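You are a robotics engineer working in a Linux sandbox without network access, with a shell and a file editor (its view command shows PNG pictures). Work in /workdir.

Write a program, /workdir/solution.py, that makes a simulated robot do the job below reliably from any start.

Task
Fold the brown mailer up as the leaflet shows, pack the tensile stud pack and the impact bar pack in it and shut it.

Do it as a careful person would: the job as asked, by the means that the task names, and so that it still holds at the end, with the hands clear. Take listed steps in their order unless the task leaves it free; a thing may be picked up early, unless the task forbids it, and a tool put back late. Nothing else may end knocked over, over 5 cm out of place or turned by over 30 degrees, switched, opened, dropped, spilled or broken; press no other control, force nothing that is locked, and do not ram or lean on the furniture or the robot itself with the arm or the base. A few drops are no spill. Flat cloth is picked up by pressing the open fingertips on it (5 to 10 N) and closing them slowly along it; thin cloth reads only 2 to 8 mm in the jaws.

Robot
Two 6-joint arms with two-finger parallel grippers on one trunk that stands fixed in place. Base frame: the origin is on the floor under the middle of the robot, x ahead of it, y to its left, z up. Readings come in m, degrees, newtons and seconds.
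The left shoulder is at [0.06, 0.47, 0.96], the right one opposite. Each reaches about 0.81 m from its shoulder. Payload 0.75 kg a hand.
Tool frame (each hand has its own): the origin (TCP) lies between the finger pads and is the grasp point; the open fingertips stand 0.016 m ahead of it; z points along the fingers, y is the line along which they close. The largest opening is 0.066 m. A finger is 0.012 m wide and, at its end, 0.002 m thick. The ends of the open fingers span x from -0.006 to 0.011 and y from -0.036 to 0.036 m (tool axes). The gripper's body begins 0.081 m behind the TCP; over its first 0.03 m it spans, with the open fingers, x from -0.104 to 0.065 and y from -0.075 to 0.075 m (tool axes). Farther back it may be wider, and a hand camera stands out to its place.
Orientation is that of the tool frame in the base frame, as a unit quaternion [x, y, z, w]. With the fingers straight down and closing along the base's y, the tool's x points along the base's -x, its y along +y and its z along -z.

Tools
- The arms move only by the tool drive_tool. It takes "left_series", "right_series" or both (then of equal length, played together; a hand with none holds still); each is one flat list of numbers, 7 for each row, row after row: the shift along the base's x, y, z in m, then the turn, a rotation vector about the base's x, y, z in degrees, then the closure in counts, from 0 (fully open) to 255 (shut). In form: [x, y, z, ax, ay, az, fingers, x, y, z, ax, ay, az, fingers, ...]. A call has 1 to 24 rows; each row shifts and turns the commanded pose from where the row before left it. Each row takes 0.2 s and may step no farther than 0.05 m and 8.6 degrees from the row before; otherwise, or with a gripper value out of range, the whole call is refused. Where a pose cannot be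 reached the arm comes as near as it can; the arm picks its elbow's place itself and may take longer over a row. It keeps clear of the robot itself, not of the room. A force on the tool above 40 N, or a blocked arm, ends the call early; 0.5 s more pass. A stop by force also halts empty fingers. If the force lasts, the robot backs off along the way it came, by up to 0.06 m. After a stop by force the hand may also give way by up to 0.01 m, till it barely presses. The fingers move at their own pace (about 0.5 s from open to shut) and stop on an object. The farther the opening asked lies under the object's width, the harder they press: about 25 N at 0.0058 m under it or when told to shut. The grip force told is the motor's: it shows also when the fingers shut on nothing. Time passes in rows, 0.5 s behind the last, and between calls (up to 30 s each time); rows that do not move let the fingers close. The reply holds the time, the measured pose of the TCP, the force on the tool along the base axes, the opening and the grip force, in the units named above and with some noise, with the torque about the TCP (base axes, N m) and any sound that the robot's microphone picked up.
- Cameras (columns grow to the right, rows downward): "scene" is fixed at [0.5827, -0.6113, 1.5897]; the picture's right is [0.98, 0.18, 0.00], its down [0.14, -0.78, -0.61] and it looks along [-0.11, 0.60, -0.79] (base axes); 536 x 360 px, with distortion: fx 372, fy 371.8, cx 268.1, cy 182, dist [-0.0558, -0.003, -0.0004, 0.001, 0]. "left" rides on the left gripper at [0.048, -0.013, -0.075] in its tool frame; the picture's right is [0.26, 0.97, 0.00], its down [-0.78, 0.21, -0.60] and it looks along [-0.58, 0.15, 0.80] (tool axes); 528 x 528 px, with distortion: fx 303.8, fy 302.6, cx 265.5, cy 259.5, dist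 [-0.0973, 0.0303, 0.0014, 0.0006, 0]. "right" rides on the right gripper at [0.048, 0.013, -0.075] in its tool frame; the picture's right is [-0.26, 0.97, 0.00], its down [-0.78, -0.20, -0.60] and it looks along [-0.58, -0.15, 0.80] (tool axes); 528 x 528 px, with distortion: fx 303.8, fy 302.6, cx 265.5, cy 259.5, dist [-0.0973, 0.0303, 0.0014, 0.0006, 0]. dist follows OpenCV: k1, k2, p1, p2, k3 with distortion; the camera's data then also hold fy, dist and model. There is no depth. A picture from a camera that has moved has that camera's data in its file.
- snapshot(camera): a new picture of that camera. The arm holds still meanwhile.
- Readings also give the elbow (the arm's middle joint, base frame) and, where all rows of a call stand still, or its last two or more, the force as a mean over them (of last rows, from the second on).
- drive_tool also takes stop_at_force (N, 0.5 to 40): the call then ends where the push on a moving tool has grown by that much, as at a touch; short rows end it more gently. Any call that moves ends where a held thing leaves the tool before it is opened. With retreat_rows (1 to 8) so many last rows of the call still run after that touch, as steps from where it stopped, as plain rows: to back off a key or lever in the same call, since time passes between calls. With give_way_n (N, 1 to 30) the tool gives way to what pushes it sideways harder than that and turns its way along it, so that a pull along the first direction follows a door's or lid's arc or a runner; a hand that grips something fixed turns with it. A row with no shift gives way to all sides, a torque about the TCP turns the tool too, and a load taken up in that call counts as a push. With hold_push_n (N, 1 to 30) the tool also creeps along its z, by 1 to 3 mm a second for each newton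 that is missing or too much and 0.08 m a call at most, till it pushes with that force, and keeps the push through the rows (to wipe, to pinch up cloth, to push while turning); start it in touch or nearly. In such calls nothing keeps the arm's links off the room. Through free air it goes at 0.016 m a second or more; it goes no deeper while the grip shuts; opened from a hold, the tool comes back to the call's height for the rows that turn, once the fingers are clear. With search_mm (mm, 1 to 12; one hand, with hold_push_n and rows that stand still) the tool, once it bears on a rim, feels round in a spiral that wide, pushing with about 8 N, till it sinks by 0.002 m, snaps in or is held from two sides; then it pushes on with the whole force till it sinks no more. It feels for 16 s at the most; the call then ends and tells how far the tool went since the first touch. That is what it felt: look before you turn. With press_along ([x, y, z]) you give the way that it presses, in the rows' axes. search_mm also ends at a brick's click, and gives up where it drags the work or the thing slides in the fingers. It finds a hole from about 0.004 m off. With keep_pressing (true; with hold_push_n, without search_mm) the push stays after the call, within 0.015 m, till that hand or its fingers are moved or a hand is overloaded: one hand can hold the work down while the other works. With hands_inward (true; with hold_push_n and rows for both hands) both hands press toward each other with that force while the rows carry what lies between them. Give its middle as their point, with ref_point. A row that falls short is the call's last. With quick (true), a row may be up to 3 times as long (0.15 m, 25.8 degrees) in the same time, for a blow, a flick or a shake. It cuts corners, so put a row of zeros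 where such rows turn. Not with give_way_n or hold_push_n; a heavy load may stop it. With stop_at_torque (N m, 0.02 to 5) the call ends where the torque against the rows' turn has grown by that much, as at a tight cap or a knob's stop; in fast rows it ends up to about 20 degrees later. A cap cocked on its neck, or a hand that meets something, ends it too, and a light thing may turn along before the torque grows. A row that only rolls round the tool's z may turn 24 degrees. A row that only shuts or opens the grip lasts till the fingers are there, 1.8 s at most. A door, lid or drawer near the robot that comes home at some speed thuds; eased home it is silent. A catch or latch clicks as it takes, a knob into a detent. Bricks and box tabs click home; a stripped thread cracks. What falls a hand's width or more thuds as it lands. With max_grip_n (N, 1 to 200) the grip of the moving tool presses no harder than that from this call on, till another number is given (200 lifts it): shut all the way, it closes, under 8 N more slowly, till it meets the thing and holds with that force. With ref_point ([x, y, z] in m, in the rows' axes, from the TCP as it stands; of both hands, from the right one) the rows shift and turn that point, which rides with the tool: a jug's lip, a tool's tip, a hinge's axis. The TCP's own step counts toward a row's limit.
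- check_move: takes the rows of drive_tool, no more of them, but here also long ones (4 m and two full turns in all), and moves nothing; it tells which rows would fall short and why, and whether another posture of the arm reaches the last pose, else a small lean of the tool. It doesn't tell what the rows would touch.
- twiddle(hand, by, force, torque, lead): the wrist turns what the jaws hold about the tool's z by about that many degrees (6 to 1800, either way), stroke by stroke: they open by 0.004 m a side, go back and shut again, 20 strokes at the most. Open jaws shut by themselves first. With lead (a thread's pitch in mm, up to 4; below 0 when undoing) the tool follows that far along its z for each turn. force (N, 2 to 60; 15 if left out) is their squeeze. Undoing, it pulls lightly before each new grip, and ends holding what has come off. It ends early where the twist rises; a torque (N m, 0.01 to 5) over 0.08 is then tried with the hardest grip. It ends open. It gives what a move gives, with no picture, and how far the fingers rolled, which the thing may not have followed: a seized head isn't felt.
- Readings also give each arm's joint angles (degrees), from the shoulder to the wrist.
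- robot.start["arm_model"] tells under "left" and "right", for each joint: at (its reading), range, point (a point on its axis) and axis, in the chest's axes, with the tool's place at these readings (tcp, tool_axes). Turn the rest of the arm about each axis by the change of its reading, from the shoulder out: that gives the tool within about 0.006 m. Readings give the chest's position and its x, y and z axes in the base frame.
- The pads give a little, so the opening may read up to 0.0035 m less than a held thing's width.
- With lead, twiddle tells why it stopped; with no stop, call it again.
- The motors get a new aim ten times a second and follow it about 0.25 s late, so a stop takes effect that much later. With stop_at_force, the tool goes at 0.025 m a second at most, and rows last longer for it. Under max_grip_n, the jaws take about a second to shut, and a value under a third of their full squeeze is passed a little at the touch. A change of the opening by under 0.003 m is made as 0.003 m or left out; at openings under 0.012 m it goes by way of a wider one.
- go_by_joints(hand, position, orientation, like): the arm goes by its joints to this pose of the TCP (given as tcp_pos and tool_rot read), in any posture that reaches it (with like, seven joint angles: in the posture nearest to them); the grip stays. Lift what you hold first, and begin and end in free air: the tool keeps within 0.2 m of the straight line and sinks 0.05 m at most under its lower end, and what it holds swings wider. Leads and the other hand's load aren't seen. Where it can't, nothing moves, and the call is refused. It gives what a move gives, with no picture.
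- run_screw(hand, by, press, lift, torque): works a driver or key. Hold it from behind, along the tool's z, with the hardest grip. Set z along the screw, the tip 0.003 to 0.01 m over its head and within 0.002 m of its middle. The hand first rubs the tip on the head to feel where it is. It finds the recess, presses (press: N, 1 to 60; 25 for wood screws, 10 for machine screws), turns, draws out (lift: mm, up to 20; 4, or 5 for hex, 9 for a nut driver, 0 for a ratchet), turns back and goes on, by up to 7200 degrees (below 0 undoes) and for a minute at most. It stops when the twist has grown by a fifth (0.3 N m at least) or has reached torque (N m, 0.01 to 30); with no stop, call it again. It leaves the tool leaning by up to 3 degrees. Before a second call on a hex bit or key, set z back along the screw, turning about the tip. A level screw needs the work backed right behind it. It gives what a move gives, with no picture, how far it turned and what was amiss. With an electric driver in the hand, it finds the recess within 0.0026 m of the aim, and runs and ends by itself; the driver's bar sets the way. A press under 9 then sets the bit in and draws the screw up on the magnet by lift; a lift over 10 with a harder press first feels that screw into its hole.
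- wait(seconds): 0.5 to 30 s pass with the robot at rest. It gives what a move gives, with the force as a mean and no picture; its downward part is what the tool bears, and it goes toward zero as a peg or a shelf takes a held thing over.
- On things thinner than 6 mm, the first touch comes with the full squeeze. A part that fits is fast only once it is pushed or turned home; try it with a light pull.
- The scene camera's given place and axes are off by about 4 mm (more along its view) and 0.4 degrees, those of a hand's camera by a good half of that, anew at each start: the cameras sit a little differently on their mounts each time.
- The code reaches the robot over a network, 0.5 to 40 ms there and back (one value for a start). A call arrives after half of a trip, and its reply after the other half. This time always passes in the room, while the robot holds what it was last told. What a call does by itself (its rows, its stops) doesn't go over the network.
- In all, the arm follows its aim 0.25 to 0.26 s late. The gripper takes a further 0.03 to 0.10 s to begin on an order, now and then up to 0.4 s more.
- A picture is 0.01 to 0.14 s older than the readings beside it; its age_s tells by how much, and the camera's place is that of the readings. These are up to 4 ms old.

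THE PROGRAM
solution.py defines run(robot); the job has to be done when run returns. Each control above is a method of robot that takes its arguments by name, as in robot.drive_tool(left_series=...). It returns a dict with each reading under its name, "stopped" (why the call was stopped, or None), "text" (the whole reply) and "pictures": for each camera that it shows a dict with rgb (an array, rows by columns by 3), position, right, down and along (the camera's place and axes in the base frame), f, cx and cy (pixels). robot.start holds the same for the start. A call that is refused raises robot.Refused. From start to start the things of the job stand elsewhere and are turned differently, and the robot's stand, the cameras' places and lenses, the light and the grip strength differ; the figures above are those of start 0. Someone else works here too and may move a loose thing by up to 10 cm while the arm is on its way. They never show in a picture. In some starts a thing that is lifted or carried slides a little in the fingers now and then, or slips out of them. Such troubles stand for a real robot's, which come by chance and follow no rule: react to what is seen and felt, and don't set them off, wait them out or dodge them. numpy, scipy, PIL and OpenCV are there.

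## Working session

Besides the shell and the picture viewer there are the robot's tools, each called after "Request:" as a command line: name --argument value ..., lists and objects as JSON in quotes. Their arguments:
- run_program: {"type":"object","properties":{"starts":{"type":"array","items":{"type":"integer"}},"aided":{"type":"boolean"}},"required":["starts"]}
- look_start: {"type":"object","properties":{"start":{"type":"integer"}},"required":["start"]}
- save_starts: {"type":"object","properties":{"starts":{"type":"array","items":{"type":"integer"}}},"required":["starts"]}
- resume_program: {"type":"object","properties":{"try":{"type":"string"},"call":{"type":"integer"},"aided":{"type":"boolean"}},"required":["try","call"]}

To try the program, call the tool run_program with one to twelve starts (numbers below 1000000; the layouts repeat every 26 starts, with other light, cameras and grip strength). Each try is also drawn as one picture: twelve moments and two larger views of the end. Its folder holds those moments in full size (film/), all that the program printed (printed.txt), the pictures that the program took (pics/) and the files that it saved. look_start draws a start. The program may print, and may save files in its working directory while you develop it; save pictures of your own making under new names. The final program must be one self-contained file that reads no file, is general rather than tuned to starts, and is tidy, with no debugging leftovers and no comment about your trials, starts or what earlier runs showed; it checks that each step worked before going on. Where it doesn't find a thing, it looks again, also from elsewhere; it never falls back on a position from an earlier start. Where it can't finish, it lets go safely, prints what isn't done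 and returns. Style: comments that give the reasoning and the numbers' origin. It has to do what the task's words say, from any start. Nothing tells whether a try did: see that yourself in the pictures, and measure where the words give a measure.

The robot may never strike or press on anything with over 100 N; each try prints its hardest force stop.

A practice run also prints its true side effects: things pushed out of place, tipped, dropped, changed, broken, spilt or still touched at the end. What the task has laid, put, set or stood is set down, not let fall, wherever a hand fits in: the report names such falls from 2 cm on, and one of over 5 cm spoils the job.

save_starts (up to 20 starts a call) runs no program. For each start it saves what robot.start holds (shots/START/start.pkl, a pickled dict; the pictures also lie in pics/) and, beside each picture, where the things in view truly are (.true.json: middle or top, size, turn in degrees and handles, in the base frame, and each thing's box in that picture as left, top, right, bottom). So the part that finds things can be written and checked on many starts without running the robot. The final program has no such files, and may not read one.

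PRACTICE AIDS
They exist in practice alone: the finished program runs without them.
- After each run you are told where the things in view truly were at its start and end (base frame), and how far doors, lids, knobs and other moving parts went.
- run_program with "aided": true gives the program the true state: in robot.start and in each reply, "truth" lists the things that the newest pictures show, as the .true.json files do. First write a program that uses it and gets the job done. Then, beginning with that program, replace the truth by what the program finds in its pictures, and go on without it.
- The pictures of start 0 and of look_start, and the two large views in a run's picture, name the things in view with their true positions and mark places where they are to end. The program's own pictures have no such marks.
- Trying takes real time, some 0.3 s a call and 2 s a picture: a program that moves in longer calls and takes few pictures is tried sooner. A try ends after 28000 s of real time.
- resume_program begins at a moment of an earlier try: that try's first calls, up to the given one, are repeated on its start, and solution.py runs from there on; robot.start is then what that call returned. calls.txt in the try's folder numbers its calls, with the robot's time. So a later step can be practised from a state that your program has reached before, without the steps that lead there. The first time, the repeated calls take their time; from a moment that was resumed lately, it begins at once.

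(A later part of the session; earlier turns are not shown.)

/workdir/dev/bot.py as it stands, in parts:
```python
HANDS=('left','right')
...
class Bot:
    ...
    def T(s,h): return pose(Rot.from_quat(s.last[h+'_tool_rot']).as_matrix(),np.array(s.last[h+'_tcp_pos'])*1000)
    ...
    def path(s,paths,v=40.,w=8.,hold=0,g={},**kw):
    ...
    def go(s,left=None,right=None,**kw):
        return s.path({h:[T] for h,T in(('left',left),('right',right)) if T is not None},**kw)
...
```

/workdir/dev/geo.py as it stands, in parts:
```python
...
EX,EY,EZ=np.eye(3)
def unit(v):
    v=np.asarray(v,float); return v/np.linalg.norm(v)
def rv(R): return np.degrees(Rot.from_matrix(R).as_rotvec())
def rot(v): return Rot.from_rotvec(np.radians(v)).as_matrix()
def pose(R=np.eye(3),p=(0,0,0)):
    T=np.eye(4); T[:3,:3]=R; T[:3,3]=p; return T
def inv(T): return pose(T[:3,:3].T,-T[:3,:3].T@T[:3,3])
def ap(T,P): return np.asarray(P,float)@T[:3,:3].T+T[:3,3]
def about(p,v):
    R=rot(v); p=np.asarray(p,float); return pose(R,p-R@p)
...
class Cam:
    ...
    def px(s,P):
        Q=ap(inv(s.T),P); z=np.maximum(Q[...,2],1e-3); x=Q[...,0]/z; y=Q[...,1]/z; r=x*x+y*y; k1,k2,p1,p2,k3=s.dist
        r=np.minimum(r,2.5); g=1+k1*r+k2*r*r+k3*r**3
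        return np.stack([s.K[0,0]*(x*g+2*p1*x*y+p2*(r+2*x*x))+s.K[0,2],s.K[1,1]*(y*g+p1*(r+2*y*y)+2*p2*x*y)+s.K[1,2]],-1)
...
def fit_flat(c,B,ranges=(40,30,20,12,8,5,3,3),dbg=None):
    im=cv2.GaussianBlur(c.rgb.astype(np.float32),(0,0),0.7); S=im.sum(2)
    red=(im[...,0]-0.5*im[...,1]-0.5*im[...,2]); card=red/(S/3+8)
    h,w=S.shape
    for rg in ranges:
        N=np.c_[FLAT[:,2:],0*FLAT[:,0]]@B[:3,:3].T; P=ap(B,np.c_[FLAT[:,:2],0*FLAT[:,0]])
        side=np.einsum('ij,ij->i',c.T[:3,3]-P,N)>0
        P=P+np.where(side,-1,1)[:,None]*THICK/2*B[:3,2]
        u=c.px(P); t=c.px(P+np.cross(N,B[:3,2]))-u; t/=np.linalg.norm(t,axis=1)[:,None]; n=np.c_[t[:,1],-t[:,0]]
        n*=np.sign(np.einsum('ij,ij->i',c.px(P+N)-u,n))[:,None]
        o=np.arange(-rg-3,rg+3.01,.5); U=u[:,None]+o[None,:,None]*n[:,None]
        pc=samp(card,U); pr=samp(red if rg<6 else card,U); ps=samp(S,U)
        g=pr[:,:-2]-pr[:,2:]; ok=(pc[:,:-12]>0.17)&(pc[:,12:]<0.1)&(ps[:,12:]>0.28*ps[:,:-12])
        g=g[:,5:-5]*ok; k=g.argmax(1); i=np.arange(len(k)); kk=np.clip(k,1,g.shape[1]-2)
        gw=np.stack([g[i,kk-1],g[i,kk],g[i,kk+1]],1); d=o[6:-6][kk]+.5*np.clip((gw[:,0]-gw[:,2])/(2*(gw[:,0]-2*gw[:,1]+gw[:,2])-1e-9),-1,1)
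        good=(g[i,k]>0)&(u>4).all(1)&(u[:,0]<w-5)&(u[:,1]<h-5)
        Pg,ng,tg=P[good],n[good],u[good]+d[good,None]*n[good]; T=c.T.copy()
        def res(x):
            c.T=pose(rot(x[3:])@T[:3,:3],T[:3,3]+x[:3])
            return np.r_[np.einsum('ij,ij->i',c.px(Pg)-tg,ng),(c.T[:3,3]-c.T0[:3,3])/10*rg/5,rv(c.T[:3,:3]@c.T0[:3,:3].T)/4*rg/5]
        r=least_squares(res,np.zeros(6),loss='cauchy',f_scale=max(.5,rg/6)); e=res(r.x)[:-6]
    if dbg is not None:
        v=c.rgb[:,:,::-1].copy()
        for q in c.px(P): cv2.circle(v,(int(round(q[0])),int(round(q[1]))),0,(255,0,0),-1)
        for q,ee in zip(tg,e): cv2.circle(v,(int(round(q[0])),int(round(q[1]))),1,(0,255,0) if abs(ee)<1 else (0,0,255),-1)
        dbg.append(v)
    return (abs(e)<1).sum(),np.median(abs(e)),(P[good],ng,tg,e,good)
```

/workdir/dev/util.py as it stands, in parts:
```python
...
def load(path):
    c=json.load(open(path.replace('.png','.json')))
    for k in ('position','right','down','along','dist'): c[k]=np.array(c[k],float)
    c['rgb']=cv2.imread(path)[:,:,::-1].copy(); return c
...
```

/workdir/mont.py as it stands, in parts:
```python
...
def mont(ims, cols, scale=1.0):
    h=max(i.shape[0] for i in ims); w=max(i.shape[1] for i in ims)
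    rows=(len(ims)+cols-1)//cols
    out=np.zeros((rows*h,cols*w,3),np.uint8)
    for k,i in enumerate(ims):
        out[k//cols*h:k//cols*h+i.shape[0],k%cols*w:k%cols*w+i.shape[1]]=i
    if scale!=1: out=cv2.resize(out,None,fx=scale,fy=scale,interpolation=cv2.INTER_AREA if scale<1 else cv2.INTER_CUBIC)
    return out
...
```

View /workdir/view/a.png

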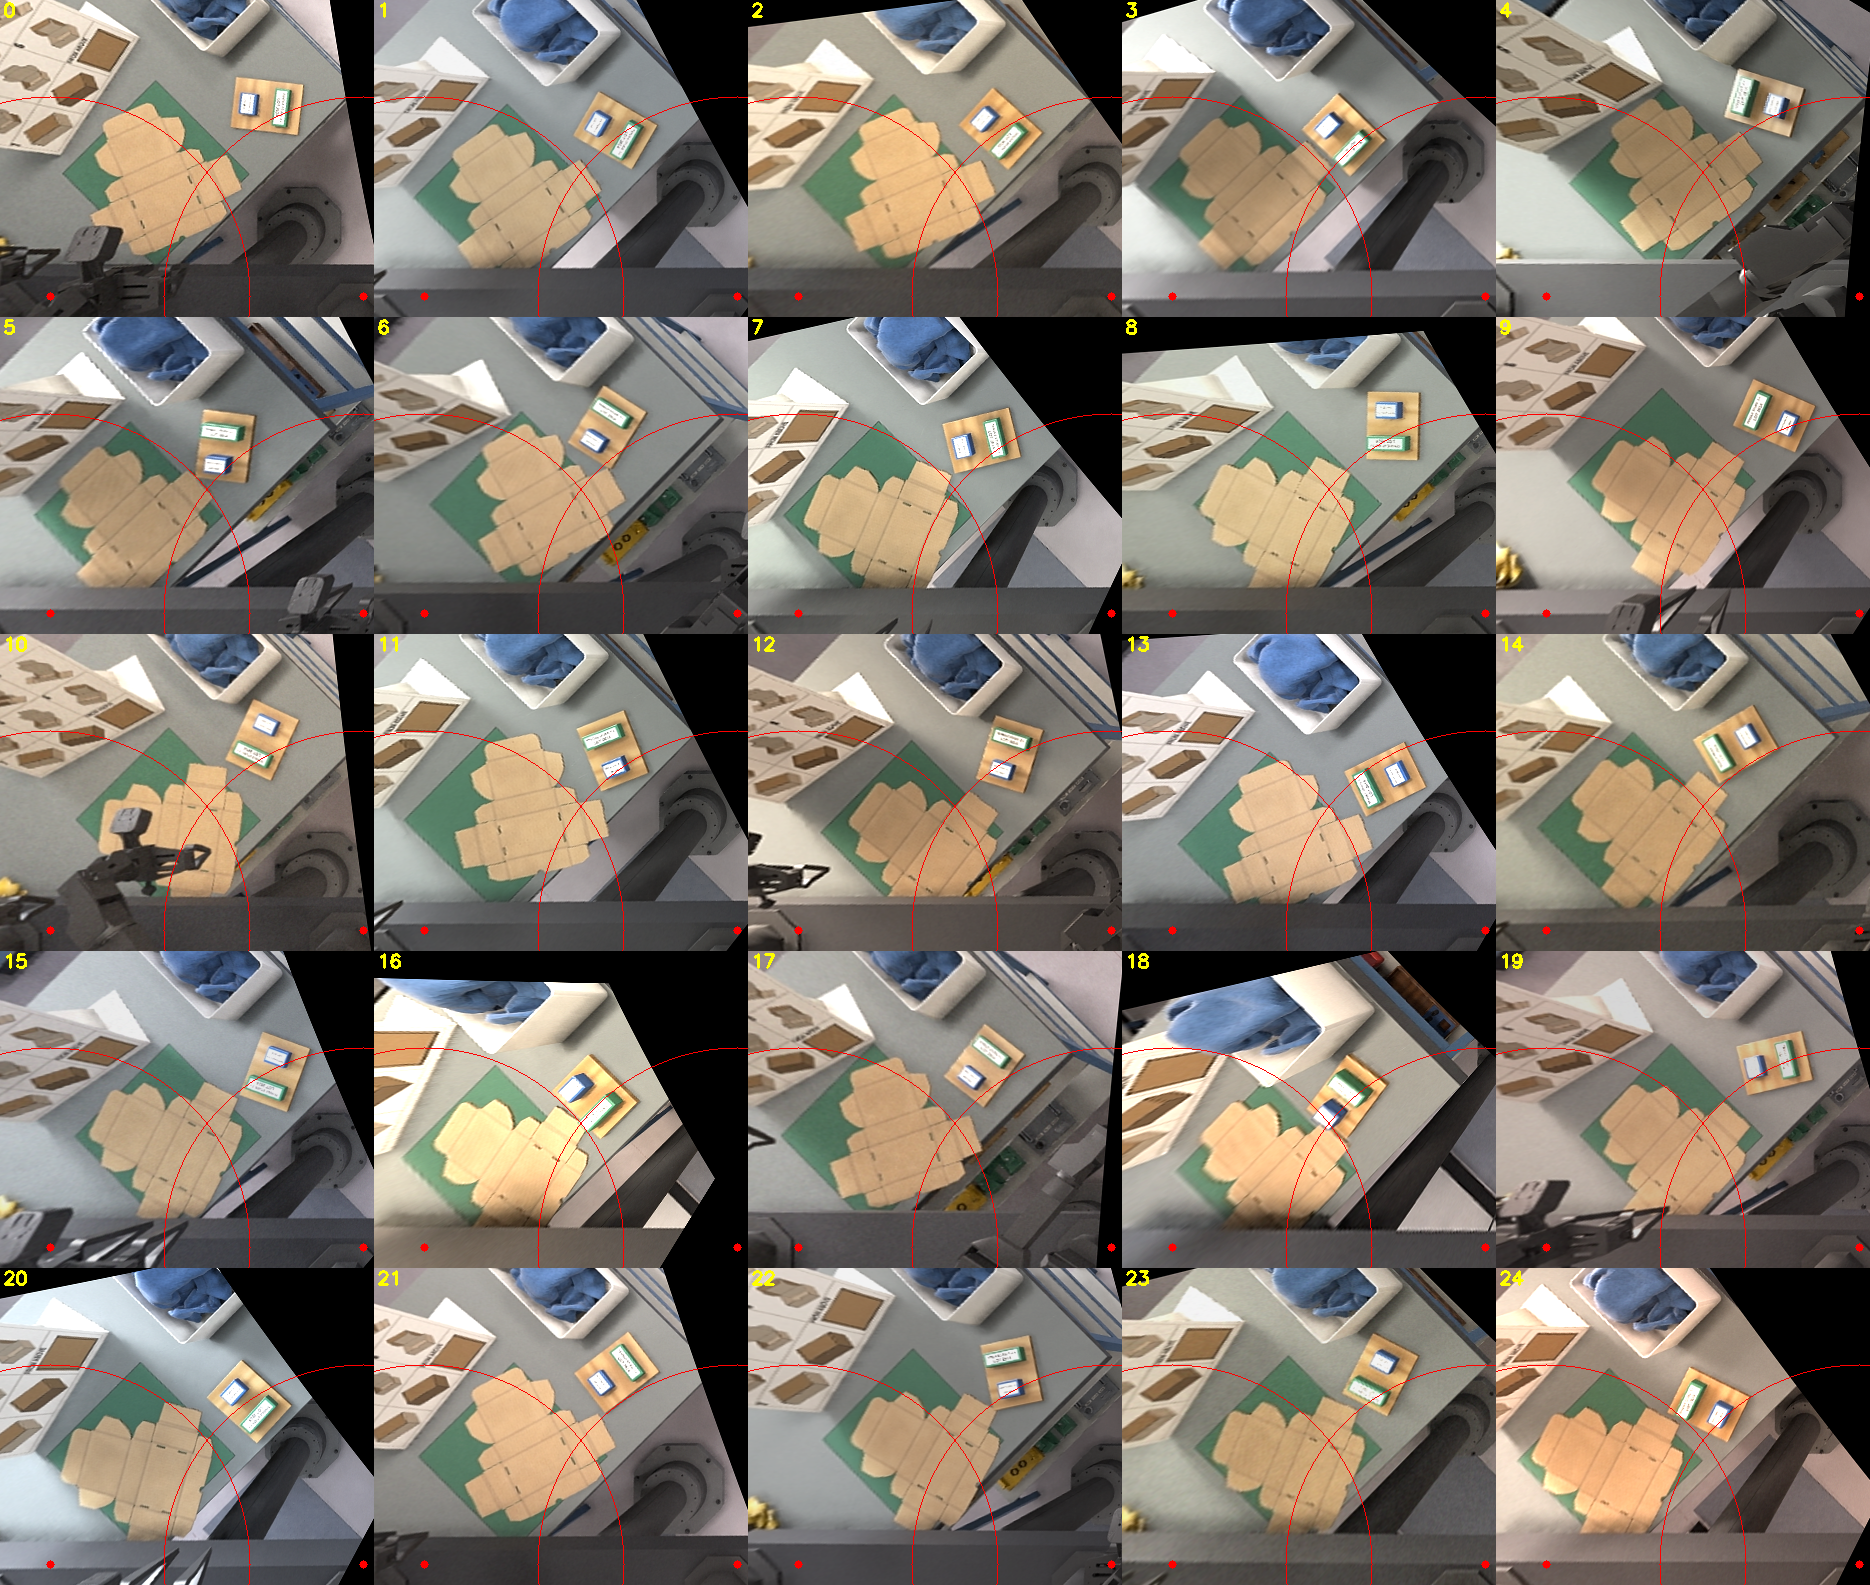

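```bash
cd /workdir; cat > dev/cal1.py <<'E'
import sys,re; sys.path.insert(0,'/workdir/dev'); sys.path.insert(0,'/workdir')
from geo import *; from mont import mont
run=sys.argv[1]
start,shots=pickle.load(open(run+'/shots.pkl','rb'))
print(shots[0][1].keys(), shots[0][1]['text'][:300])
L=[l for l in open(run+'/printed.txt') if ' cmd ' in l]
m=[t for t in start['truth'] if t['name']=='brown mailer'][0]
B=pose(rot([0,0,m['yaw']]),np.array(m['centre'])*1000+[0,0,.4])
HE={h:inv(pose(Rot.from_quat(start[h+'_tool_rot']).as_matrix(),np.array(start[h+'_tcp_pos'])*1000))@Cam(start['pictures'][h]).T0 for h in('left','right')}
dbg=[]; out=[]; last={}
for (h,r),l in zip(shots,L):
    q=np.array(eval(l.split(' q ')[1])); F=np.array(l.split(' F [')[1].split(']')[0].split(),float)
    c=Cam(r['pictures'][h]); Tt=c.T0@inv(HE[h])
    if h in last: c.T=about(Tt[:3,3],last[h])@c.T0
    try: n,e,_=fit_flat(c,B,dbg=dbg)
    except Exception as ex: print('fail',ex); continue
    D=c.T@inv(c.T0); Tn=D@Tt
    if n>60: last[h]=rv(D[:3,:3])
    print(h,n,round(e,2),'dTCP',(Tn-Tt)[:3,3].round(1),'drot',rv(D[:3,:3]).round(1),'q',q[[0,1,3,4,5,6]].round(0),'F',F)
    out.append((h,n,e,Tt,Tn,q,F))
pickle.dump((start['arm_model'],HE,out),open(run+'/cal.pkl','wb'))
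cv2.imwrite('view/a.png',mont(dbg[:3]+dbg[16:19],3,0.8))
E
python3 dev/cal1.py runs/004_start9 >/dev/null;  python3 dev/cal1.py runs/004_start4 >/dev/null; python3 dev/cal1.py runs/004_start0
```

```text
dict_keys(['stopped', 'text', 'taken', 'truth', 'pictures']) taken
fail OpenCV(4.12.0) :-1: error: (-5:Bad argument) in function 'circle'
> Overload resolution failed:
>  - Can't parse 'center'. Sequence item with index 0 has a wrong type
>  - Can't parse 'center'. Sequence item with index 0 has a wrong type

left 101 0.36 dTCP [ 0.3  7.5 -0.5] drot [-0.7  4.6 -3.3] q [ 57.  66.  17. -10. 116.  -4.] F [-4.7  9.   1.4]
left 93 0.32 dTCP [ 4.5 -0.5  4.6] drot [-2.2  1.6 -2.4] q [37. 31. 90. 24. 58. -6.] F [ 9.8 -6.9 -2.5]
left 89 0.22 dTCP [0.3 3.8 3. ] drot [-1.3  3.6 -2.7] q [ 52.  26.  85.   4.  77. -69.] F [ 2.4 -3.7 -4.3]
fail OpenCV(4.12.0) :-1: error: (-5:Bad argument) in function 'circle'
> Overload resolution failed:
>  - Can't parse 'center'. Sequence item with index 0 has a wrong type
>  - Can't parse 'center'. Sequence item with index 0 has a wrong type

fail OpenCV(4.12.0) :-1: error: (-5:Bad argument) in function 'circle'
> Overload resolution failed:
>  - Can't parse 'center'. Sequence item with index 0 has a wrong type
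>  - Can't parse 'center'. Sequence item with index 0 has a wrong type

left 120 0.31 dTCP [-1.1  2.3  2.8] drot [-1.2  4.1 -2.2] q [ 49.  32.  82.  -4.  84. -46.] F [-8.5  8.5  1.7]
left 91 0.22 dTCP [1.9 4.5 1.4] drot [-0.6  2.8 -3. ] q [ 53.  27.  81.   3.  66. -38.] F [ 4.5 -5.2 -3.6]
fail OpenCV(4.12.0) :-1: error: (-5:Bad argument) in function 'circle'
> Overload resolution failed:
>  - Can't parse 'center'. Sequence item with index 0 has a wrong type
>  - Can't parse 'center'. Sequence item with index 0 has a wrong type

fail OpenCV(4.12.0) :-1: error: (-5:Bad argument) in function 'circle'
> Overload resolution failed:
>  - Can't parse 'center'. Sequence item with index 0 has a wrong type
>  - Can't parse 'center'. Sequence item with index 0 has a wrong type

left 115 0.24 dTCP [ 7.5  8.9 -2.1] drot [ 2.2  1.7 -1. ] q [ 66.  13. 111. -30.  40.  59.] F [-2.   7.6  0.1]
fail OpenCV(4.12.0) :-1: error: (-5:Bad argument) in function 'circle'
> Overload resolution failed:
>  - Can't parse 'center'. Sequence item with index 0 has a wrong type
>  - Can't parse 'center'. Sequence item with index 0 has a wrong type

left 111 0.21 dTCP [0.1 7.  3.4] drot [-1.5  4.  -3.8] q [ 53.  66.  15.  -1. 116. -51.] F [-4.1  6.3  1.9]
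left 101 0.19 dTCP [ 4.  6. -1.] drot [ 0.3  4.3 -2.4] q [ 52.  46.  54. -18.  84.  53.] F [ 2.7 -1.3 -1.4]
left 128 0.27 dTCP [2.4 5.7 2. ] drot [-1.3  3.1 -3.3] q [56. 40. 59.  3. 87. 30.] F [  8.2 -13.4  -0.9]
left 122 0.31 dTCP [2.8 3.5 4.4] drot [-2.2  3.5 -3.1] q [52. 44. 61. 10. 88. 12.] F [-0.3 -0.4  2.5]
fail OpenCV(4.12.0) :-1: error: (-5:Bad argument) in function 'circle'
> Overload resolution failed:
>  - Can't parse 'center'. Sequence item with index 1 has a wrong type
>  - Can't parse 'center'. Sequence item with index 1 has a wrong type

right 116 0.17 dTCP [ 3.2 -2.6  0.6] drot [0.9 0.7 1.4] q [ 54.  39.  67.   6.  45. -47.] F [ 9.6 13.2 -1.9]
right 96 0.28 dTCP [ 2.5 -4.7  0.2] drot [0.2 1.5 0.8] q [ 61.  36.  82. -20.  41.  54.] F [2.1 2.2 2.1]
right 116 0.25 dTCP [ 5.8 -2.6  1.7] drot [0.8 0.1 0.6] q [ 58.  34.  90.  25.  26. -30.] F [ 3.9  8.7 -3. ]
fail OpenCV(4.12.0) :-1: error: (-5:Bad argument) in function 'circle'
> Overload resolution failed:
>  - Can't parse 'center'. Sequence item with index 0 has a wrong type
>  - Can't parse 'center'. Sequence item with index 0 has a wrong type

right 95 0.24 dTCP [ 2.8 -3.5 -0.8] drot [-0.1  0.8  1. ] q [ 70.  48.  63. -15.  40.  22.] F [ 4.  12.1 -0.7]
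fail OpenCV(4.12.0) :-1: error: (-5:Bad argument) in function 'circle'
> Overload resolution failed:
>  - Can't parse 'center'. Sequence item with index 0 has a wrong type
>  - Can't parse 'center'. Sequence item with index 0 has a wrong type

fail OpenCV(4.12.0) :-1: error: (-5:Bad argument) in function 'circle'
> Overload resolution failed:
>  - Can't parse 'center'. Sequence item with index 0 has a wrong type
>  - Can't parse 'center'. Sequence item with index 0 has a wrong type

fail OpenCV(4.12.0) :-1: error: (-5:Bad argument) in function 'circle'
> Overload resolution failed:
>  - Can't parse 'center'. Sequence item with index 0 has a wrong type
>  - Can't parse 'center'. Sequence item with index 0 has a wrong type

fail OpenCV(4.12.0) :-1: error: (-5:Bad argument) in function 'circle'
> Overload resolution failed:
>  - Can't parse 'center'. Sequence item with index 1 has a wrong type
>  - Can't parse 'center'. Sequence item with index 1 has a wrong type

right 116 0.19 dTCP [ 8.8 -8.9  0. ] drot [-0.3  0.   0.4] q [ 67.  44.  80. -45.  10. 110.] F [-0.6 -4.9  5. ]
right 86 0.23 dTCP [ 3.3 -3.2  0.7] drot [-0.   0.9  1.1] q [60. 45. 61. -9. 44. 68.] F [ -9.2 -15.6   0.1]
fail OpenCV(4.12.0) :-1: error: (-5:Bad argument) in function 'circle'
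> Overload resolution failed:
>  - Can't parse 'center'. Sequence item with index 0 has a wrong type
>  - Can't parse 'center'. Sequence item with index 0 has a wrong type

fail OpenCV(4.12.0) :-1: error: (-5:Bad argument) in function 'circle'
> Overload resolution failed:
>  - Can't parse 'center'. Sequence item with index 1 has a wrong type
>  - Can't parse 'center'. Sequence item with index 1 has a wrong type

fail OpenCV(4.12.0) :-1: error: (-5:Bad argument) in function 'circle'
> Overload resolution failed:
>  - Can't parse 'center'. Sequence item with index 0 has a wrong type
>  - Can't parse 'center'. Sequence item with index 0 has a wrong type

right 106 0.24 dTCP [10.3 -3.8  3.4] drot [ 1.7 -1.4 -1.1] q [ 45.  32.  99.  97.  41. -56.] F [ 8.   8.2 -6.3]
```

View /workdir/view/a.png

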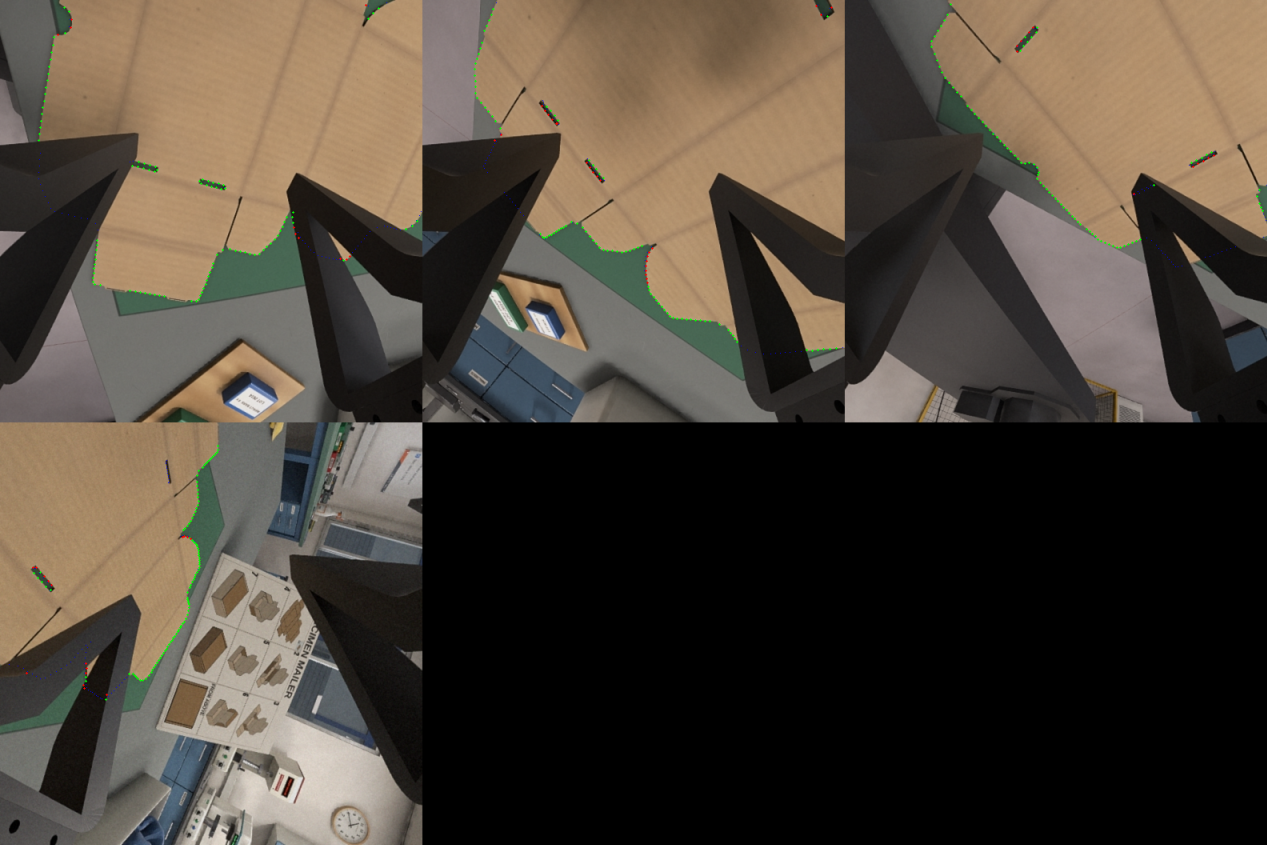

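```bash
cd /workdir; sed -i 's/for q in c.px(P): cv2.circle/for q in np.clip(c.px(P),-9,999): cv2.circle/' dev/geo.py
cat >> dev/geo.py <<'E'
class Chain:
    def __init__(s,m,chest=(0,0,960.)):
        j=[0,1,3,4,5,6]; s.at=np.array(m['at'])[j]; s.lim=np.array(m['range'])[j]
        s.pt=np.array(m['point'])[j]*1000+chest; s.ax=np.array([unit(m['axis'][k]) for k in j])
        U,_,V=np.linalg.svd(np.array(m['tool_axes']).T); s.T0=pose(U@V,np.array(m['tcp'])*1000+chest)
    def fk(s,q,full=False):
        T=np.eye(4); pts=[]; axs=[]
        for p,a,d in zip(s.pt,s.ax,q-s.at):
            pts.append(ap(T,p)); axs.append(T[:3,:3]@a); T=T@about(p,a*d)
        return (T@s.T0,np.array(pts),np.array(axs)) if full else T@s.T0
    def jac(s,q):
        T,p,a=s.fk(q,True); return T,np.vstack([np.cross(a,T[:3,3]-p).T*np.pi/180,a.T])
    def ik(s,T,q):
        q=np.array(q,float)
        for _ in range(60):
            A,J=s.jac(q); e=np.r_[(T-A)[:3,3],rv(T[:3,:3]@A[:3,:3].T)]
            if abs(e).max()<1e-3: break
            d=np.linalg.solve(J.T@J+1e-4*np.eye(6),J.T@e); q+=d/max(1,abs(d).max()/15)
        return q,abs(e).max()
    def grav(s,q):
        T,p,a=s.fk(q,True); cm=[(p[1]+p[2])/2,(p[2]+p[4])/2,(p[4]+T[:3,3])/2-T[:3,0]*15]; m=[.8,.75,.75]; first=[1,2,5]
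        return np.array([sum(np.cross(c-p[j],-EZ*9.81*mm)@a[j]/1000 for c,mm,f in zip(cm,m,first) if j<=f or (f==2 and j==3 and False)) for j in range(6)])
E
cat > dev/cal2.py <<'E'
import sys,re; sys.path.insert(0,'/workdir/dev'); sys.path.insert(0,'/workdir')
from geo import *
for run in sys.argv[1:]:
  start,shots=pickle.load(open(run+'/shots.pkl','rb'))
  L=[l for l in open(run+'/printed.txt') if ' cmd ' in l]
  m=[t for t in start['truth'] if t['name']=='brown mailer'][0]
  B=pose(rot([0,0,m['yaw']]),np.array(m['centre'])*1000+[0,0,.4])
  for hand in('left','right'):
    HE=inv(pose(Rot.from_quat(start[hand+'_tool_rot']).as_matrix(),np.array(start[hand+'_tcp_pos'])*1000))@Cam(start['pictures'][hand]).T0
    ch=Chain(start['arm_model'][hand]); D=[]; last=None
    for (h,r),l in zip(shots,L):
        if h!=hand: continue
        q=np.array(eval(l.split(' q ')[1]))[[0,1,3,4,5,6]]; F=np.array(l.split(' F [')[1].split(']')[0].split(),float)
        c=Cam(r['pictures'][h]); Tt=c.T0@inv(HE); q2,_=ch.ik(Tt,q)
        if last is not None: c.T=about(Tt[:3,3],last)@c.T0
        try: n,e,(P,ng,tg,ee,_)=fit_flat(c,B)
        except Exception as ex: continue
        if n>60 and e<.4:
            last=rv((c.T@inv(c.T0))[:3,:3]); k=abs(ee)<1.
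            D.append(dict(c=c,q=q2,Tt=Tt,P=P[k],n=ng[k],t=tg[k],T=c.T.copy(),g=ch.grav(q2),tau=ch.jac(q2)[1][:3].T@F*57.3/1000,dq=abs(q2-q).max()))
    print(run,hand,len(D),'max fk dq',max(d['dq'] for d in D).round(2))
    def model(x,d,mode):
        dq=x[:6].copy()
        if 'g' in mode: dq+=x[15:21]*d['g']
        if 'b' in mode: dq+=x[21:27]*np.tanh(d['g']*20)
        if 't' in mode: dq+=x[27:33]*d['tau']
        if 's' in mode: dq+=x[33:39]*(d['q']-45)/100
        Tt=ch.fk(d['q']+dq)
        return about(B[:3,3],[0,0,x[14]])@pose(p=[x[12],x[13],0])@Tt@pose(rot(x[9:12]),x[6:9])@HE
    for mode in('','g','gb','gt','gs','gbts'):
        def res(x):
            o=[]
            for d in D:
                d['c'].T=model(x,d,mode); o.append(np.einsum('ij,ij->i',d['c'].px(d['P'])-d['t'],d['n']))
            return np.r_[np.concatenate(o),x[:6]/3,x[6:9]/2,x[9:12]/.5,x[12:15]/.3,x[15:]/1]
        r=least_squares(res,np.zeros(39)); x=r.x
        e=np.array([(model(x,d,mode)@inv(HE)-d['T']@inv(HE))[:3,3] for d in D])
        print(' %4s rms px %.2f tcp rms'%(mode,np.sqrt(np.mean(r.fun**2))),np.sqrt((e**2).mean(0)).round(1),'off',x[:6].round(1),'he',x[6:12].round(1),*[k+str(x[a:a+6].round(2)) for k,a in(('g',15),('b',21),('t',27),('s',33)) if k in mode and len(mode)<3])
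E
python3 dev/cal2.py runs/004_start0 runs/004_start4 runs/004_start9
```

```text
runs/004_start0 left 15 max fk dq 4.39
      rms px 1.02 tcp rms [0.9 1.  0.7] off [-1.6  0.4 -0.7  2.7  2.  -4.2] he [-1.3 -1.6 -0.5  0.  -0.2  0.1]
    g rms px 0.97 tcp rms [0.9 1.1 0.7] off [-1.6  1.1 -1.2  2.7  2.1 -4.2] he [-0.8 -1.5 -1.6  0.  -0.3  0.1] g[-0.   -0.05  0.03 -0.32 -0.39 -1.81]
   gb rms px 0.96 tcp rms [0.9 1.1 0.7] off [-1.7  1.1 -1.1  2.7  2.2 -4.2] he [-0.8 -1.7 -1.8 -0.  -0.3  0.1] g[-0.   -0.06  0.02 -0.12 -0.83  0.36] b[-0.    0.12 -0.12 -0.06  0.07 -0.15]
   gt rms px 0.81 tcp rms [0.9 0.9 0.8] off [-1.6  0.8 -1.   2.7  2.1 -4.1] he [-1.3 -0.8 -1.1  0.  -0.2  0.1] g[-0.   -0.04  0.03  0.   -0.06 -1.15] t[-0.06  0.06 -0.01  0.6   0.07 -0.06]
   gs rms px 0.79 tcp rms [0.9 0.6 0.6] off [-1.6  2.7 -2.7  2.6  2.  -4.3] he [-1.  -1.2 -1.6  0.1 -0.3  0.1] g[ 0.   -0.25  0.45 -0.34 -0.63  1.04] s[-1.04  1.9   0.55 -0.2   0.23 -0.01]
 gbts rms px 0.65 tcp rms [0.8 0.6 0.6] off [-1.6  2.1 -2.9  2.7  1.9 -4.1] he [-1.8 -0.6 -0.3  0.  -0.1  0.1]
runs/004_start0 right 16 max fk dq 0.55
      rms px 0.57 tcp rms [1.5 1.2 0.9] off [-0.9 -0.2  0.3  2.5  0.  -2.9] he [-0.6  0.4  0.1 -0.  -0.2 -0.1]
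    g rms px 0.55 tcp rms [1.5 1.2 0.9] off [-0.9 -0.5  0.5  2.5  0.  -2.9] he [-0.6  0.5  0.2  0.  -0.2 -0.1] g[-0.    0.02 -0.02  0.32 -0.05 -0.22]
   gb rms px 0.52 tcp rms [1.5 1.2 0.8] off [-0.9 -0.2  0.2  2.5  0.1 -2.9] he [-0.4  0.4 -0.5 -0.  -0.2 -0.1] g[-0.    0.    0.02  0.27 -0.47  0.6 ] b[-0.   -0.02  0.02 -0.01  0.17 -0.08]
   gt rms px 0.51 tcp rms [1.6 1.2 0.8] off [-0.9 -0.4  0.6  2.4  0.  -2.9] he [-0.5  0.4  0.2 -0.  -0.2 -0.1] g[ 0.    0.01 -0.02  0.27 -0.02 -0.76] t[-0.01 -0.01 -0.01 -0.    0.03  0.05]
   gs rms px 0.53 tcp rms [1.5 1.1 1. ] off [-0.9 -1.2  1.6  2.6 -0.1 -2.8] he [-0.8  0.4  0.6 -0.  -0.2 -0.1] g[ 0.    0.1  -0.24  0.6  -0.11 -1.09] s[-0.08 -0.79 -0.48  0.3  -0.33  0.07]
 gbts rms px 0.46 tcp rms [1.5 1.1 0.8] off [-0.9 -1.1  1.2  2.5 -0.1 -2.9] he [-0.6  0.2  0.2 -0.1 -0.1 -0.1]
runs/004_start4 left 13 max fk dq 1.68
      rms px 4.84 tcp rms [3.6 2.6 4.9] off [-1.9  1.8 -2.1  3.2  3.4  2.4] he [-1.6 -1.  -9.6  0.3 -0.1 -0.1]
    g rms px 4.73 tcp rms [3.9 3.4 5. ] off [-2.   3.1 -0.1  3.2  3.8  2.1] he [ -0.7  -2.3 -12.8   0.3   0.   -0.1] g[ 0.   -0.03 -1.07 -1.08 -0.38  7.89]
   gb rms px 4.58 tcp rms [4.4 3.  4.5] off [-2.1  2.6 -0.4  3.4  3.6  2.5] he [  1.2  -1.8 -11.6   0.1  -0.3  -0.1] g[ 0.   -0.03 -0.87  1.27  0.48 -0.86] b[-0.    0.29 -0.04 -0.88 -0.39  0.72]
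   gt rms px 4.17 tcp rms [3.3 1.9 3.9] off [-1.9  0.4 -0.4  3.1  3.1  2.4] he [ 0.3 -0.1 -6.   0.7 -0.2 -0.1] g[-0.    0.13 -0.36 -0.29  1.79  6.86] t[ 0.   -0.32 -0.01 -0.31  0.23 -0.23]
   gs rms px 3.90 tcp rms [3.4 2.5 4.3] off [-1.8 16.2 -6.5  3.2  3.2  2.4] he [  0.   -2.2 -10.4   0.4  -1.2  -0.1] g[-0.   -1.79  1.    0.84  0.67 17.08] s[-2.33 13.81  2.47  0.45  2.75  0.11]
 gbts rms px 3.39 tcp rms [2.6 3.2 3.7] off [-1.2  6.3 -5.4  4.7  2.1  2.7] he [-0.8 -3.1 -9.7  0.1 -1.6 -0.1]
runs/004_start4 right 7 max fk dq 1.18
      rms px 4.05 tcp rms [4.4 5.2 5.5] off [-0.8  4.8 -5.8  0.9  2.7  1.9] he [  0.3   1.4 -21.9  -1.1   1.1   0.1]
    g rms px 3.23 tcp rms [5.6 3.1 5.4] off [-1.4 -9.5  6.2  2.7  2.8  1.4] he [-3.7  3.9  6.   0.7  1.6  0. ] g[-0.    1.13 -1.7   3.7  -0.55  6.76]
   gb rms px 2.12 tcp rms [3.9 2.5 4.4] off [-1.7 -8.3  6.2  4.3  2.5  0.6] he [-3.6  1.   7.   1.3  0.4  0. ] g[ 0.    1.02 -1.81  4.92 -9.88  1.18] b[ 0.   -0.91  0.69  0.89  6.07 -0.06]
   gt rms px 0.77 tcp rms [1.8 1.6 1.9] off [ -1.3  -1.  -13.7   2.2   2.8   0.2] he [ 3.2  1.9 -9.2  0.1  0.   0. ] g[ 0.    0.37  3.48 -2.13  1.24  1.62] t[-0.2  -0.02 -0.53  0.25  0.13  0.01]
   gs rms px 0.59 tcp rms [1.5 1.7 1. ] off [-1.3  2.9  6.9  2.3  3.   0.5] he [ 1.7 -0.  -0.2  0.1  0.1  0. ] g[-0.   -0.37 -1.63  1.01 -0.01  0.57] s[-1.18  2.45 -4.18 -0.1   0.71 -0.06]
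 gbts rms px 0.51 tcp rms [1.7 1.4 1.1] off [-1.3  0.3 -0.1  2.3  2.5  0.3] he [ 1.7  1.  -1.2  0.1 -0.1  0. ]
runs/004_start9 left 11 max fk dq 2.35
      rms px 1.34 tcp rms [2.6 1.1 0.9] off [ 0.1 -1.2  1.3  1.5 -1.7 -0.5] he [0.8 4.1 4.6 0.  0.2 0. ]
    g rms px 1.13 tcp rms [2.1 1.3 1. ] off [ 0.   0.1  1.8  1.3 -1.2 -0.5] he [-0.3  3.6  2.3  0.2 -0.1  0. ] g[ 0.   -0.08 -0.36  0.92 -0.45 -4.11]
   gb rms px 1.06 tcp rms [2.  1.3 1.2] off [-0.   0.2  1.6  1.4 -1.2 -0.4] he [ 0.3  3.4  1.5  0.3 -0.3  0. ] g[ 0.   -0.07 -0.39  0.75  0.    0.26] b[ 0.    0.02  0.17  0.   -0.17 -0.45]
   gt rms px 0.90 tcp rms [1.4 1.3 0.9] off [-0.1  0.7  1.4  1.4 -0.9 -0.2] he [-1.6  3.   1.4  0.3 -0.4  0. ] g[-0.   -0.12 -0.36  1.69 -0.79 -4.68] t[-0.06 -0.04 -0.04  0.97  0.04  0.07]
   gs rms px 0.82 tcp rms [1.9 1.3 1. ] off [ 0.1 -6.1 -1.4  2.  -1.6 -0.2] he [-1.5  4.1  3.8  0.1 -0.2  0. ] g[-0.    0.71  0.49  2.56  1.05 -3.51] s[-0.53 -3.12  2.17  1.3   2.1  -0.38]
 gbts rms px 0.64 tcp rms [1.9 1.5 0.7] off [ 0.1 -4.1 -0.3  1.8 -1.4 -0.1] he [-0.8  3.9  1.   0.1 -0.4  0. ]
runs/004_start9 right 15 max fk dq 2.55
      rms px 0.66 tcp rms [2.  1.6 0.9] off [ 1.4  0.2 -0.2 -3.  -0.7  2.7] he [-3.  -0.5  2.2 -0.1 -0.1  0.1]
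    g rms px 0.63 tcp rms [2.1 1.6 0.9] off [ 1.4  0.7 -0.7 -3.  -0.6  2.7] he [-3.  -0.7  1.8 -0.2 -0.1  0.1] g[-0.   -0.06  0.08 -0.11 -0.03 -1.82]
   gb rms px 0.61 tcp rms [2.  1.6 0.9] off [ 1.4  0.6 -0.6 -3.  -0.7  2.7] he [-3.  -0.8  2.2 -0.2 -0.1  0.1] g[-0.   -0.06  0.09  0.08  0.2   1.15] b[-0.    0.07 -0.07 -0.04 -0.09 -0.26]
   gt rms px 0.61 tcp rms [2.  1.6 0.9] off [ 1.4  0.6 -0.6 -3.1 -0.7  2.7] he [-3.  -0.8  1.9 -0.2 -0.1  0.1] g[-0.   -0.04  0.06 -0.32  0.03 -1.73] t[-0.01 -0.    0.   -0.22 -0.01 -0.01]
   gs rms px 0.61 tcp rms [2.  1.6 0.9] off [ 1.4  0.4 -0.8 -3.1 -0.7  2.6] he [-3.2 -0.8  1.8 -0.2 -0.1  0.1] g[-0.    0.01  0.05 -0.07  0.08 -1.24] s[-0.42 -0.41  0.1  -0.11  0.03 -0.13]
 gbts rms px 0.56 tcp rms [1.9 1.6 1. ] off [ 1.4 -0.1  1.3 -3.2 -0.7  2.7] he [-3.  -1.   2.  -0.2 -0.1  0.1]
```

```bash
cd /workdir
cat > dev/e3.py <<'E'
def run(robot):
    b=Bot(robot); rng=np.random.default_rng(2); log=[]
    ch={h:Chain(robot.start['arm_model'][h]) for h in HANDS}
    q={'left':np.array([40.,25,75,10,60,10]),'right':np.array([35.,25,75,-10,50,10])}
    b.go(**{h:ch[h].fk(q[h]) for h in HANDS},hold=2)
    q0={h:q[h].copy() for h in HANDS}
    for k in range(70):
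        sc=[8,3,1,1][k%4]; hold=[0,0,2][k%3]
        qq={h:q[h]+(rng.normal(size=6)*sc*[.5,.5,.7,1.5,1,2]-(q[h]-q0[h])*sc/12) for h in HANDS}
        b.go(**{h:ch[h].fk(qq[h]) for h in HANDS},hold=hold,v=25)
        log.append((q,qq,dict(b.last,pictures=None),hold)); q=qq
        if k%5==0:
            b.go(**{h:ch[h].fk(qq[h]) for h in HANDS},hold=3); log.append((q,qq,dict(b.last,pictures=None),9))
    pickle.dump((robot.start['arm_model'],log),open('log.pkl','wb'))
E
cat dev/geo.py dev/bot.py dev/e3.py > solution.py
```

```text
(no output)
```

Request:
run_program --starts '[4]'

```text
start 4: the program ran to its end; ended at 106 s after 85 calls; force stops 0; side effects: none; picture: runs/005_start4/film.png
truly, at the start (base frame, m): brown mailer middle [0.371, 0.027, 0.741], turned -53.0 degrees; tensile stud pack middle [0.647, -0.148, 0.756], turned -17.0 degrees; brown mailer inside top [0.375, 0.029, 0.743], turned -53.0 degrees; impact bar pack middle [0.62, -0.24, 0.756], turned -17.0 degrees; brown mailer left outer wall middle [0.294, 0.129, 0.741], turned to 0.0 degrees (shut 90.0, open 0.0); brown mailer left wall top middle [0.274, 0.155, 0.741], turned to 0.0 degrees (shut 90.0, open 0.0); brown mailer left front ear middle [0.226, 0.07, 0.741], turned to -0.0 degrees (shut 90.0, open 0.0); brown mailer left inner wall middle [0.255, 0.181, 0.741], turned to 0.0 degrees (shut 90.0, open 0.0); brown mailer left back ear middle [0.369, 0.179, 0.741], turned to 0.0 degrees (shut 90.0, open 0.0); brown mailer front wall middle [0.299, -0.028, 0.741], turned to 0.0 degrees (shut 90.0, open 0.0); brown mailer back wall middle [0.444, 0.082, 0.741], turned to -0.0 degrees (shut 90.0, open 0.0); brown mailer left lid wing middle [0.451,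 0.223, 0.741], turned to 0.0 degrees (shut 90.0, open 0.0); brown mailer lid middle [0.515, 0.136, 0.741], turned to -0.0 degrees (shut 90.0, open 0.0); brown mailer right outer wall middle [0.449, -0.075, 0.741], turned to 0.0 degrees (shut 90.0, open 0.0); brown mailer right front ear middle [0.374, -0.125, 0.741], turned to -0.0 degrees (shut 90.0, open 0.0); brown mailer right back ear middle [0.517, -0.016, 0.741], turned to 0.0 degrees (shut 90.0, open 0.0)
truly, at the end (base frame, m): brown mailer middle [0.371, 0.027, 0.741], turned -53.0 degrees; tensile stud pack middle [0.647, -0.148, 0.756], turned -17.0 degrees; brown mailer inside top [0.375, 0.029, 0.743], turned -53.0 degrees; impact bar pack middle [0.62, -0.24, 0.756], turned -17.0 degrees; brown mailer left back ear middle [0.369, 0.179, 0.741], turned to 0.0 degrees (shut 90.0, open 0.0); brown mailer back wall middle [0.444, 0.082, 0.741], turned to -0.0 degrees (shut 90.0, open 0.0); brown mailer left lid wing middle [0.451, 0.223, 0.741], turned to 0.0 degrees (shut 90.0, open 0.0); brown mailer lid middle [0.515, 0.136, 0.741], turned to -0.0 degrees (shut 90.0, open 0.0); brown mailer left outer wall middle [0.294, 0.129, 0.741], turned to 0.0 degrees (shut 90.0, open 0.0); brown mailer left wall top middle [0.274, 0.155, 0.741], turned to 0.0 degrees (shut 90.0, open 0.0); brown mailer tuck flap middle [0.584, 0.188, 0.741], turned to -0.0 degrees (shut 90.0, open 0.0); brown mailer left inner wall middle [0.255, 0.181, 0.741], turned to 0.0 degrees (shut 90.0, open 0.0); brown mailer right lid wing middle [0.582, 0.05, 0.741], turned to 0.0 degrees (shut 90.0, open 0.0); brown mailer right back ear middle [0.517, -0.016, 0.741], turned to 0.0 degrees (shut 90.0, open 0.0); brown mailer left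 front ear middle [0.226, 0.07, 0.741], turned to -0.0 degrees (shut 90.0, open 0.0); brown mailer front wall middle [0.299, -0.028, 0.741], turned to 0.0 degrees (shut 90.0, open 0.0)
truly, parts that move: brown mailer left outer wall turns from 90 (shut) to 0 (open) degrees: 0 at the start, 0 to 0 on the way, 0 at the end; brown mailer left wall top turns from 90 (shut) to 0 (open) degrees: 0 at the start, 0 to 0 on the way, 0 at the end; brown mailer left front ear turns from 90 (shut) to 0 (open) degrees: -0 at the start, -0 to -0 on the way, -0 at the end; brown mailer left inner wall turns from 90 (shut) to 0 (open) degrees: 0 at the start, 0 to 0 on the way, 0 at the end; brown mailer left back ear turns from 90 (shut) to 0 (open) degrees: 0 at the start, 0 to 0 on the way, 0 at the end; brown mailer front wall turns from 90 (shut) to 0 (open) degrees: 0 at the start, 0 to 0 on the way, 0 at the end; brown mailer back wall turns from 90 (shut) to 0 (open) degrees: -0 at the start, -0 to -0 on the way, -0 at the end; brown mailer left lid wing turns from 90 (shut) to 0 (open) degrees: 0 at the start, 0 to 0 on the way, 0 at the end
```

```bash
cd /workdir; cat > dev/id1.py <<'E'
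import sys; sys.path.insert(0,'/workdir/dev')
from geo import *
am,log=pickle.load(open('runs/005_start4/log.pkl','rb'))
pan=[]
for h in('left','right'):
    ch=Chain(am[h]); E=[];Dq=[];Tau=[];G=[];H=[];Q=[];prev=None
    for q,qq,r,hold in log:
        T=pose(Rot.from_quat(r[h+'_tool_rot']).as_matrix(),np.array(r[h+'_tcp_pos'])*1000)
        qr=np.array(r[h+'_joint angles'])[[0,1,3,4,5,6]]; q2,_=ch.ik(T,qr); J=ch.jac(q2)[1]
        tau=J[:3].T@np.array(r[h+'_contact_force'])*57.3/1000+J[3:].T@np.array(r[h+'_ft_torque'])
        E.append(qq[h]-q2); Dq.append(q2-(prev if prev is not None else q2)); prev=q2; Tau.append(tau); G.append(ch.grav(q2)); H.append(hold); Q.append(q2-qr)
    E,Dq,Tau,G,H,Q=map(np.array,(E,Dq,Tau,G,H,Q))
    print(h,'ik-read',Q.mean(0),Q.std(0),'grav',G.mean(0),G.std(0)); print(' drift in extra hold',abs(Dq[H==9]).mean(0))
    for j in range(6):
        A=np.c_[E[:,j],G[:,j],np.ones(len(E))]; x=np.linalg.lstsq(A,Tau[:,j],rcond=None)[0]
        mv=abs(Dq[:,j])>.3; A2=np.c_[np.sign(Dq[mv,j]),G[mv,j]-G[:,j].mean(),np.ones(mv.sum())]; y=np.linalg.lstsq(A2,E[mv,j],rcond=None)[0]
        print(' j',j,'tau=kp*e+..',(x*[57.3,1,1]).round(2),'res %.2f'%(A@x-Tau[:,j]).std(),' e=sign,grav,1',y.round(3),'res %.3f'%(A2@y-E[mv,j]).std())
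        im=np.full((300,300,3),255,np.uint8); cv2.line(im,(150,0),(150,300),(200,200,200)); cv2.line(im,(0,150),(300,150),(200,200,200))
        for d,e,hh in zip(Dq[:,j],E[:,j],H): cv2.circle(im,(int(150+np.clip(d,-3,3)*45),int(150-e*100)),2,{0:(0,0,255),2:(255,0,0),9:(0,160,0)}[hh],-1)
        pan.append(im)
cv2.imwrite('view/a.png',np.vstack([np.hstack(pan[:6]),np.hstack(pan[6:])]))
E
python3 dev/id1.py
```

```text
left ik-read [-0.    0.01 -0.01 -0.02  0.01  0.01] [0.04 0.05 0.07 0.07 0.08 0.07] grav [ 0.    6.91  3.5  -0.1   0.25  0.02] [0.   0.18 0.17 0.14 0.12 0.02]
 drift in extra hold [0.03 0.04 0.09 0.13 0.08 0.08]
 j 0 tau=kp*e+.. [-19.4   0.    0.2] res 0.46  e=sign,grav,1 [0.16 0.   0.53] res 0.151
 j 1 tau=kp*e+.. [-63.39  -0.02   0.35] res 1.14  e=sign,grav,1 [ 0.78 -0.33 -0.26] res 0.267
 j 2 tau=kp*e+.. [-129.48    0.78   -4.26] res 1.55  e=sign,grav,1 [ 0.33  0.28 -0.74] res 0.456
 j 3 tau=kp*e+.. [-11.29  -0.1   -0.25] res 0.21  e=sign,grav,1 [ 0.07 -0.85 -1.17] res 0.308
 j 4 tau=kp*e+.. [13.96  0.72 -0.21] res 1.35  e=sign,grav,1 [ 0.09  0.25 -0.06] res 0.474
 j 5 tau=kp*e+.. [-12.42  -1.64   0.22] res 0.09  e=sign,grav,1 [ 0.3  -8.03  0.81] res 0.298
right ik-read [-0.   -0.01 -0.01  0.01  0.01 -0.  ] [0.04 0.05 0.08 0.08 0.08 0.09] grav [ 0.    7.02  3.67  0.1   0.42 -0.02] [0.   0.24 0.17 0.1  0.09 0.02]
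 drift in extra hold [0.03 0.05 0.12 0.12 0.12 0.04]
 j 0 tau=kp*e+.. [-58.08   0.    -0.12] res 0.52  e=sign,grav,1 [ 0.2   0.   -0.02] res 0.136
 j 1 tau=kp*e+.. [-61.21   0.53  -3.15] res 1.14  e=sign,grav,1 [ 0.72  0.15 -0.3 ] res 0.291
 j 2 tau=kp*e+.. [-186.28    2.94  -12.97] res 1.52  e=sign,grav,1 [ 0.41  0.67 -0.81] res 0.358
 j 3 tau=kp*e+.. [-8.13  0.74  0.09] res 0.19  e=sign,grav,1 [ 0.23 -1.62  0.93] res 0.304
 j 4 tau=kp*e+.. [5.97 0.76 0.12] res 1.47  e=sign,grav,1 [ 0.14 -2.38 -0.08] res 0.343
 j 5 tau=kp*e+.. [-9.23 -2.83 -0.14] res 0.09  e=sign,grav,1 [  0.35 -10.19  -0.6 ] res 0.275
```

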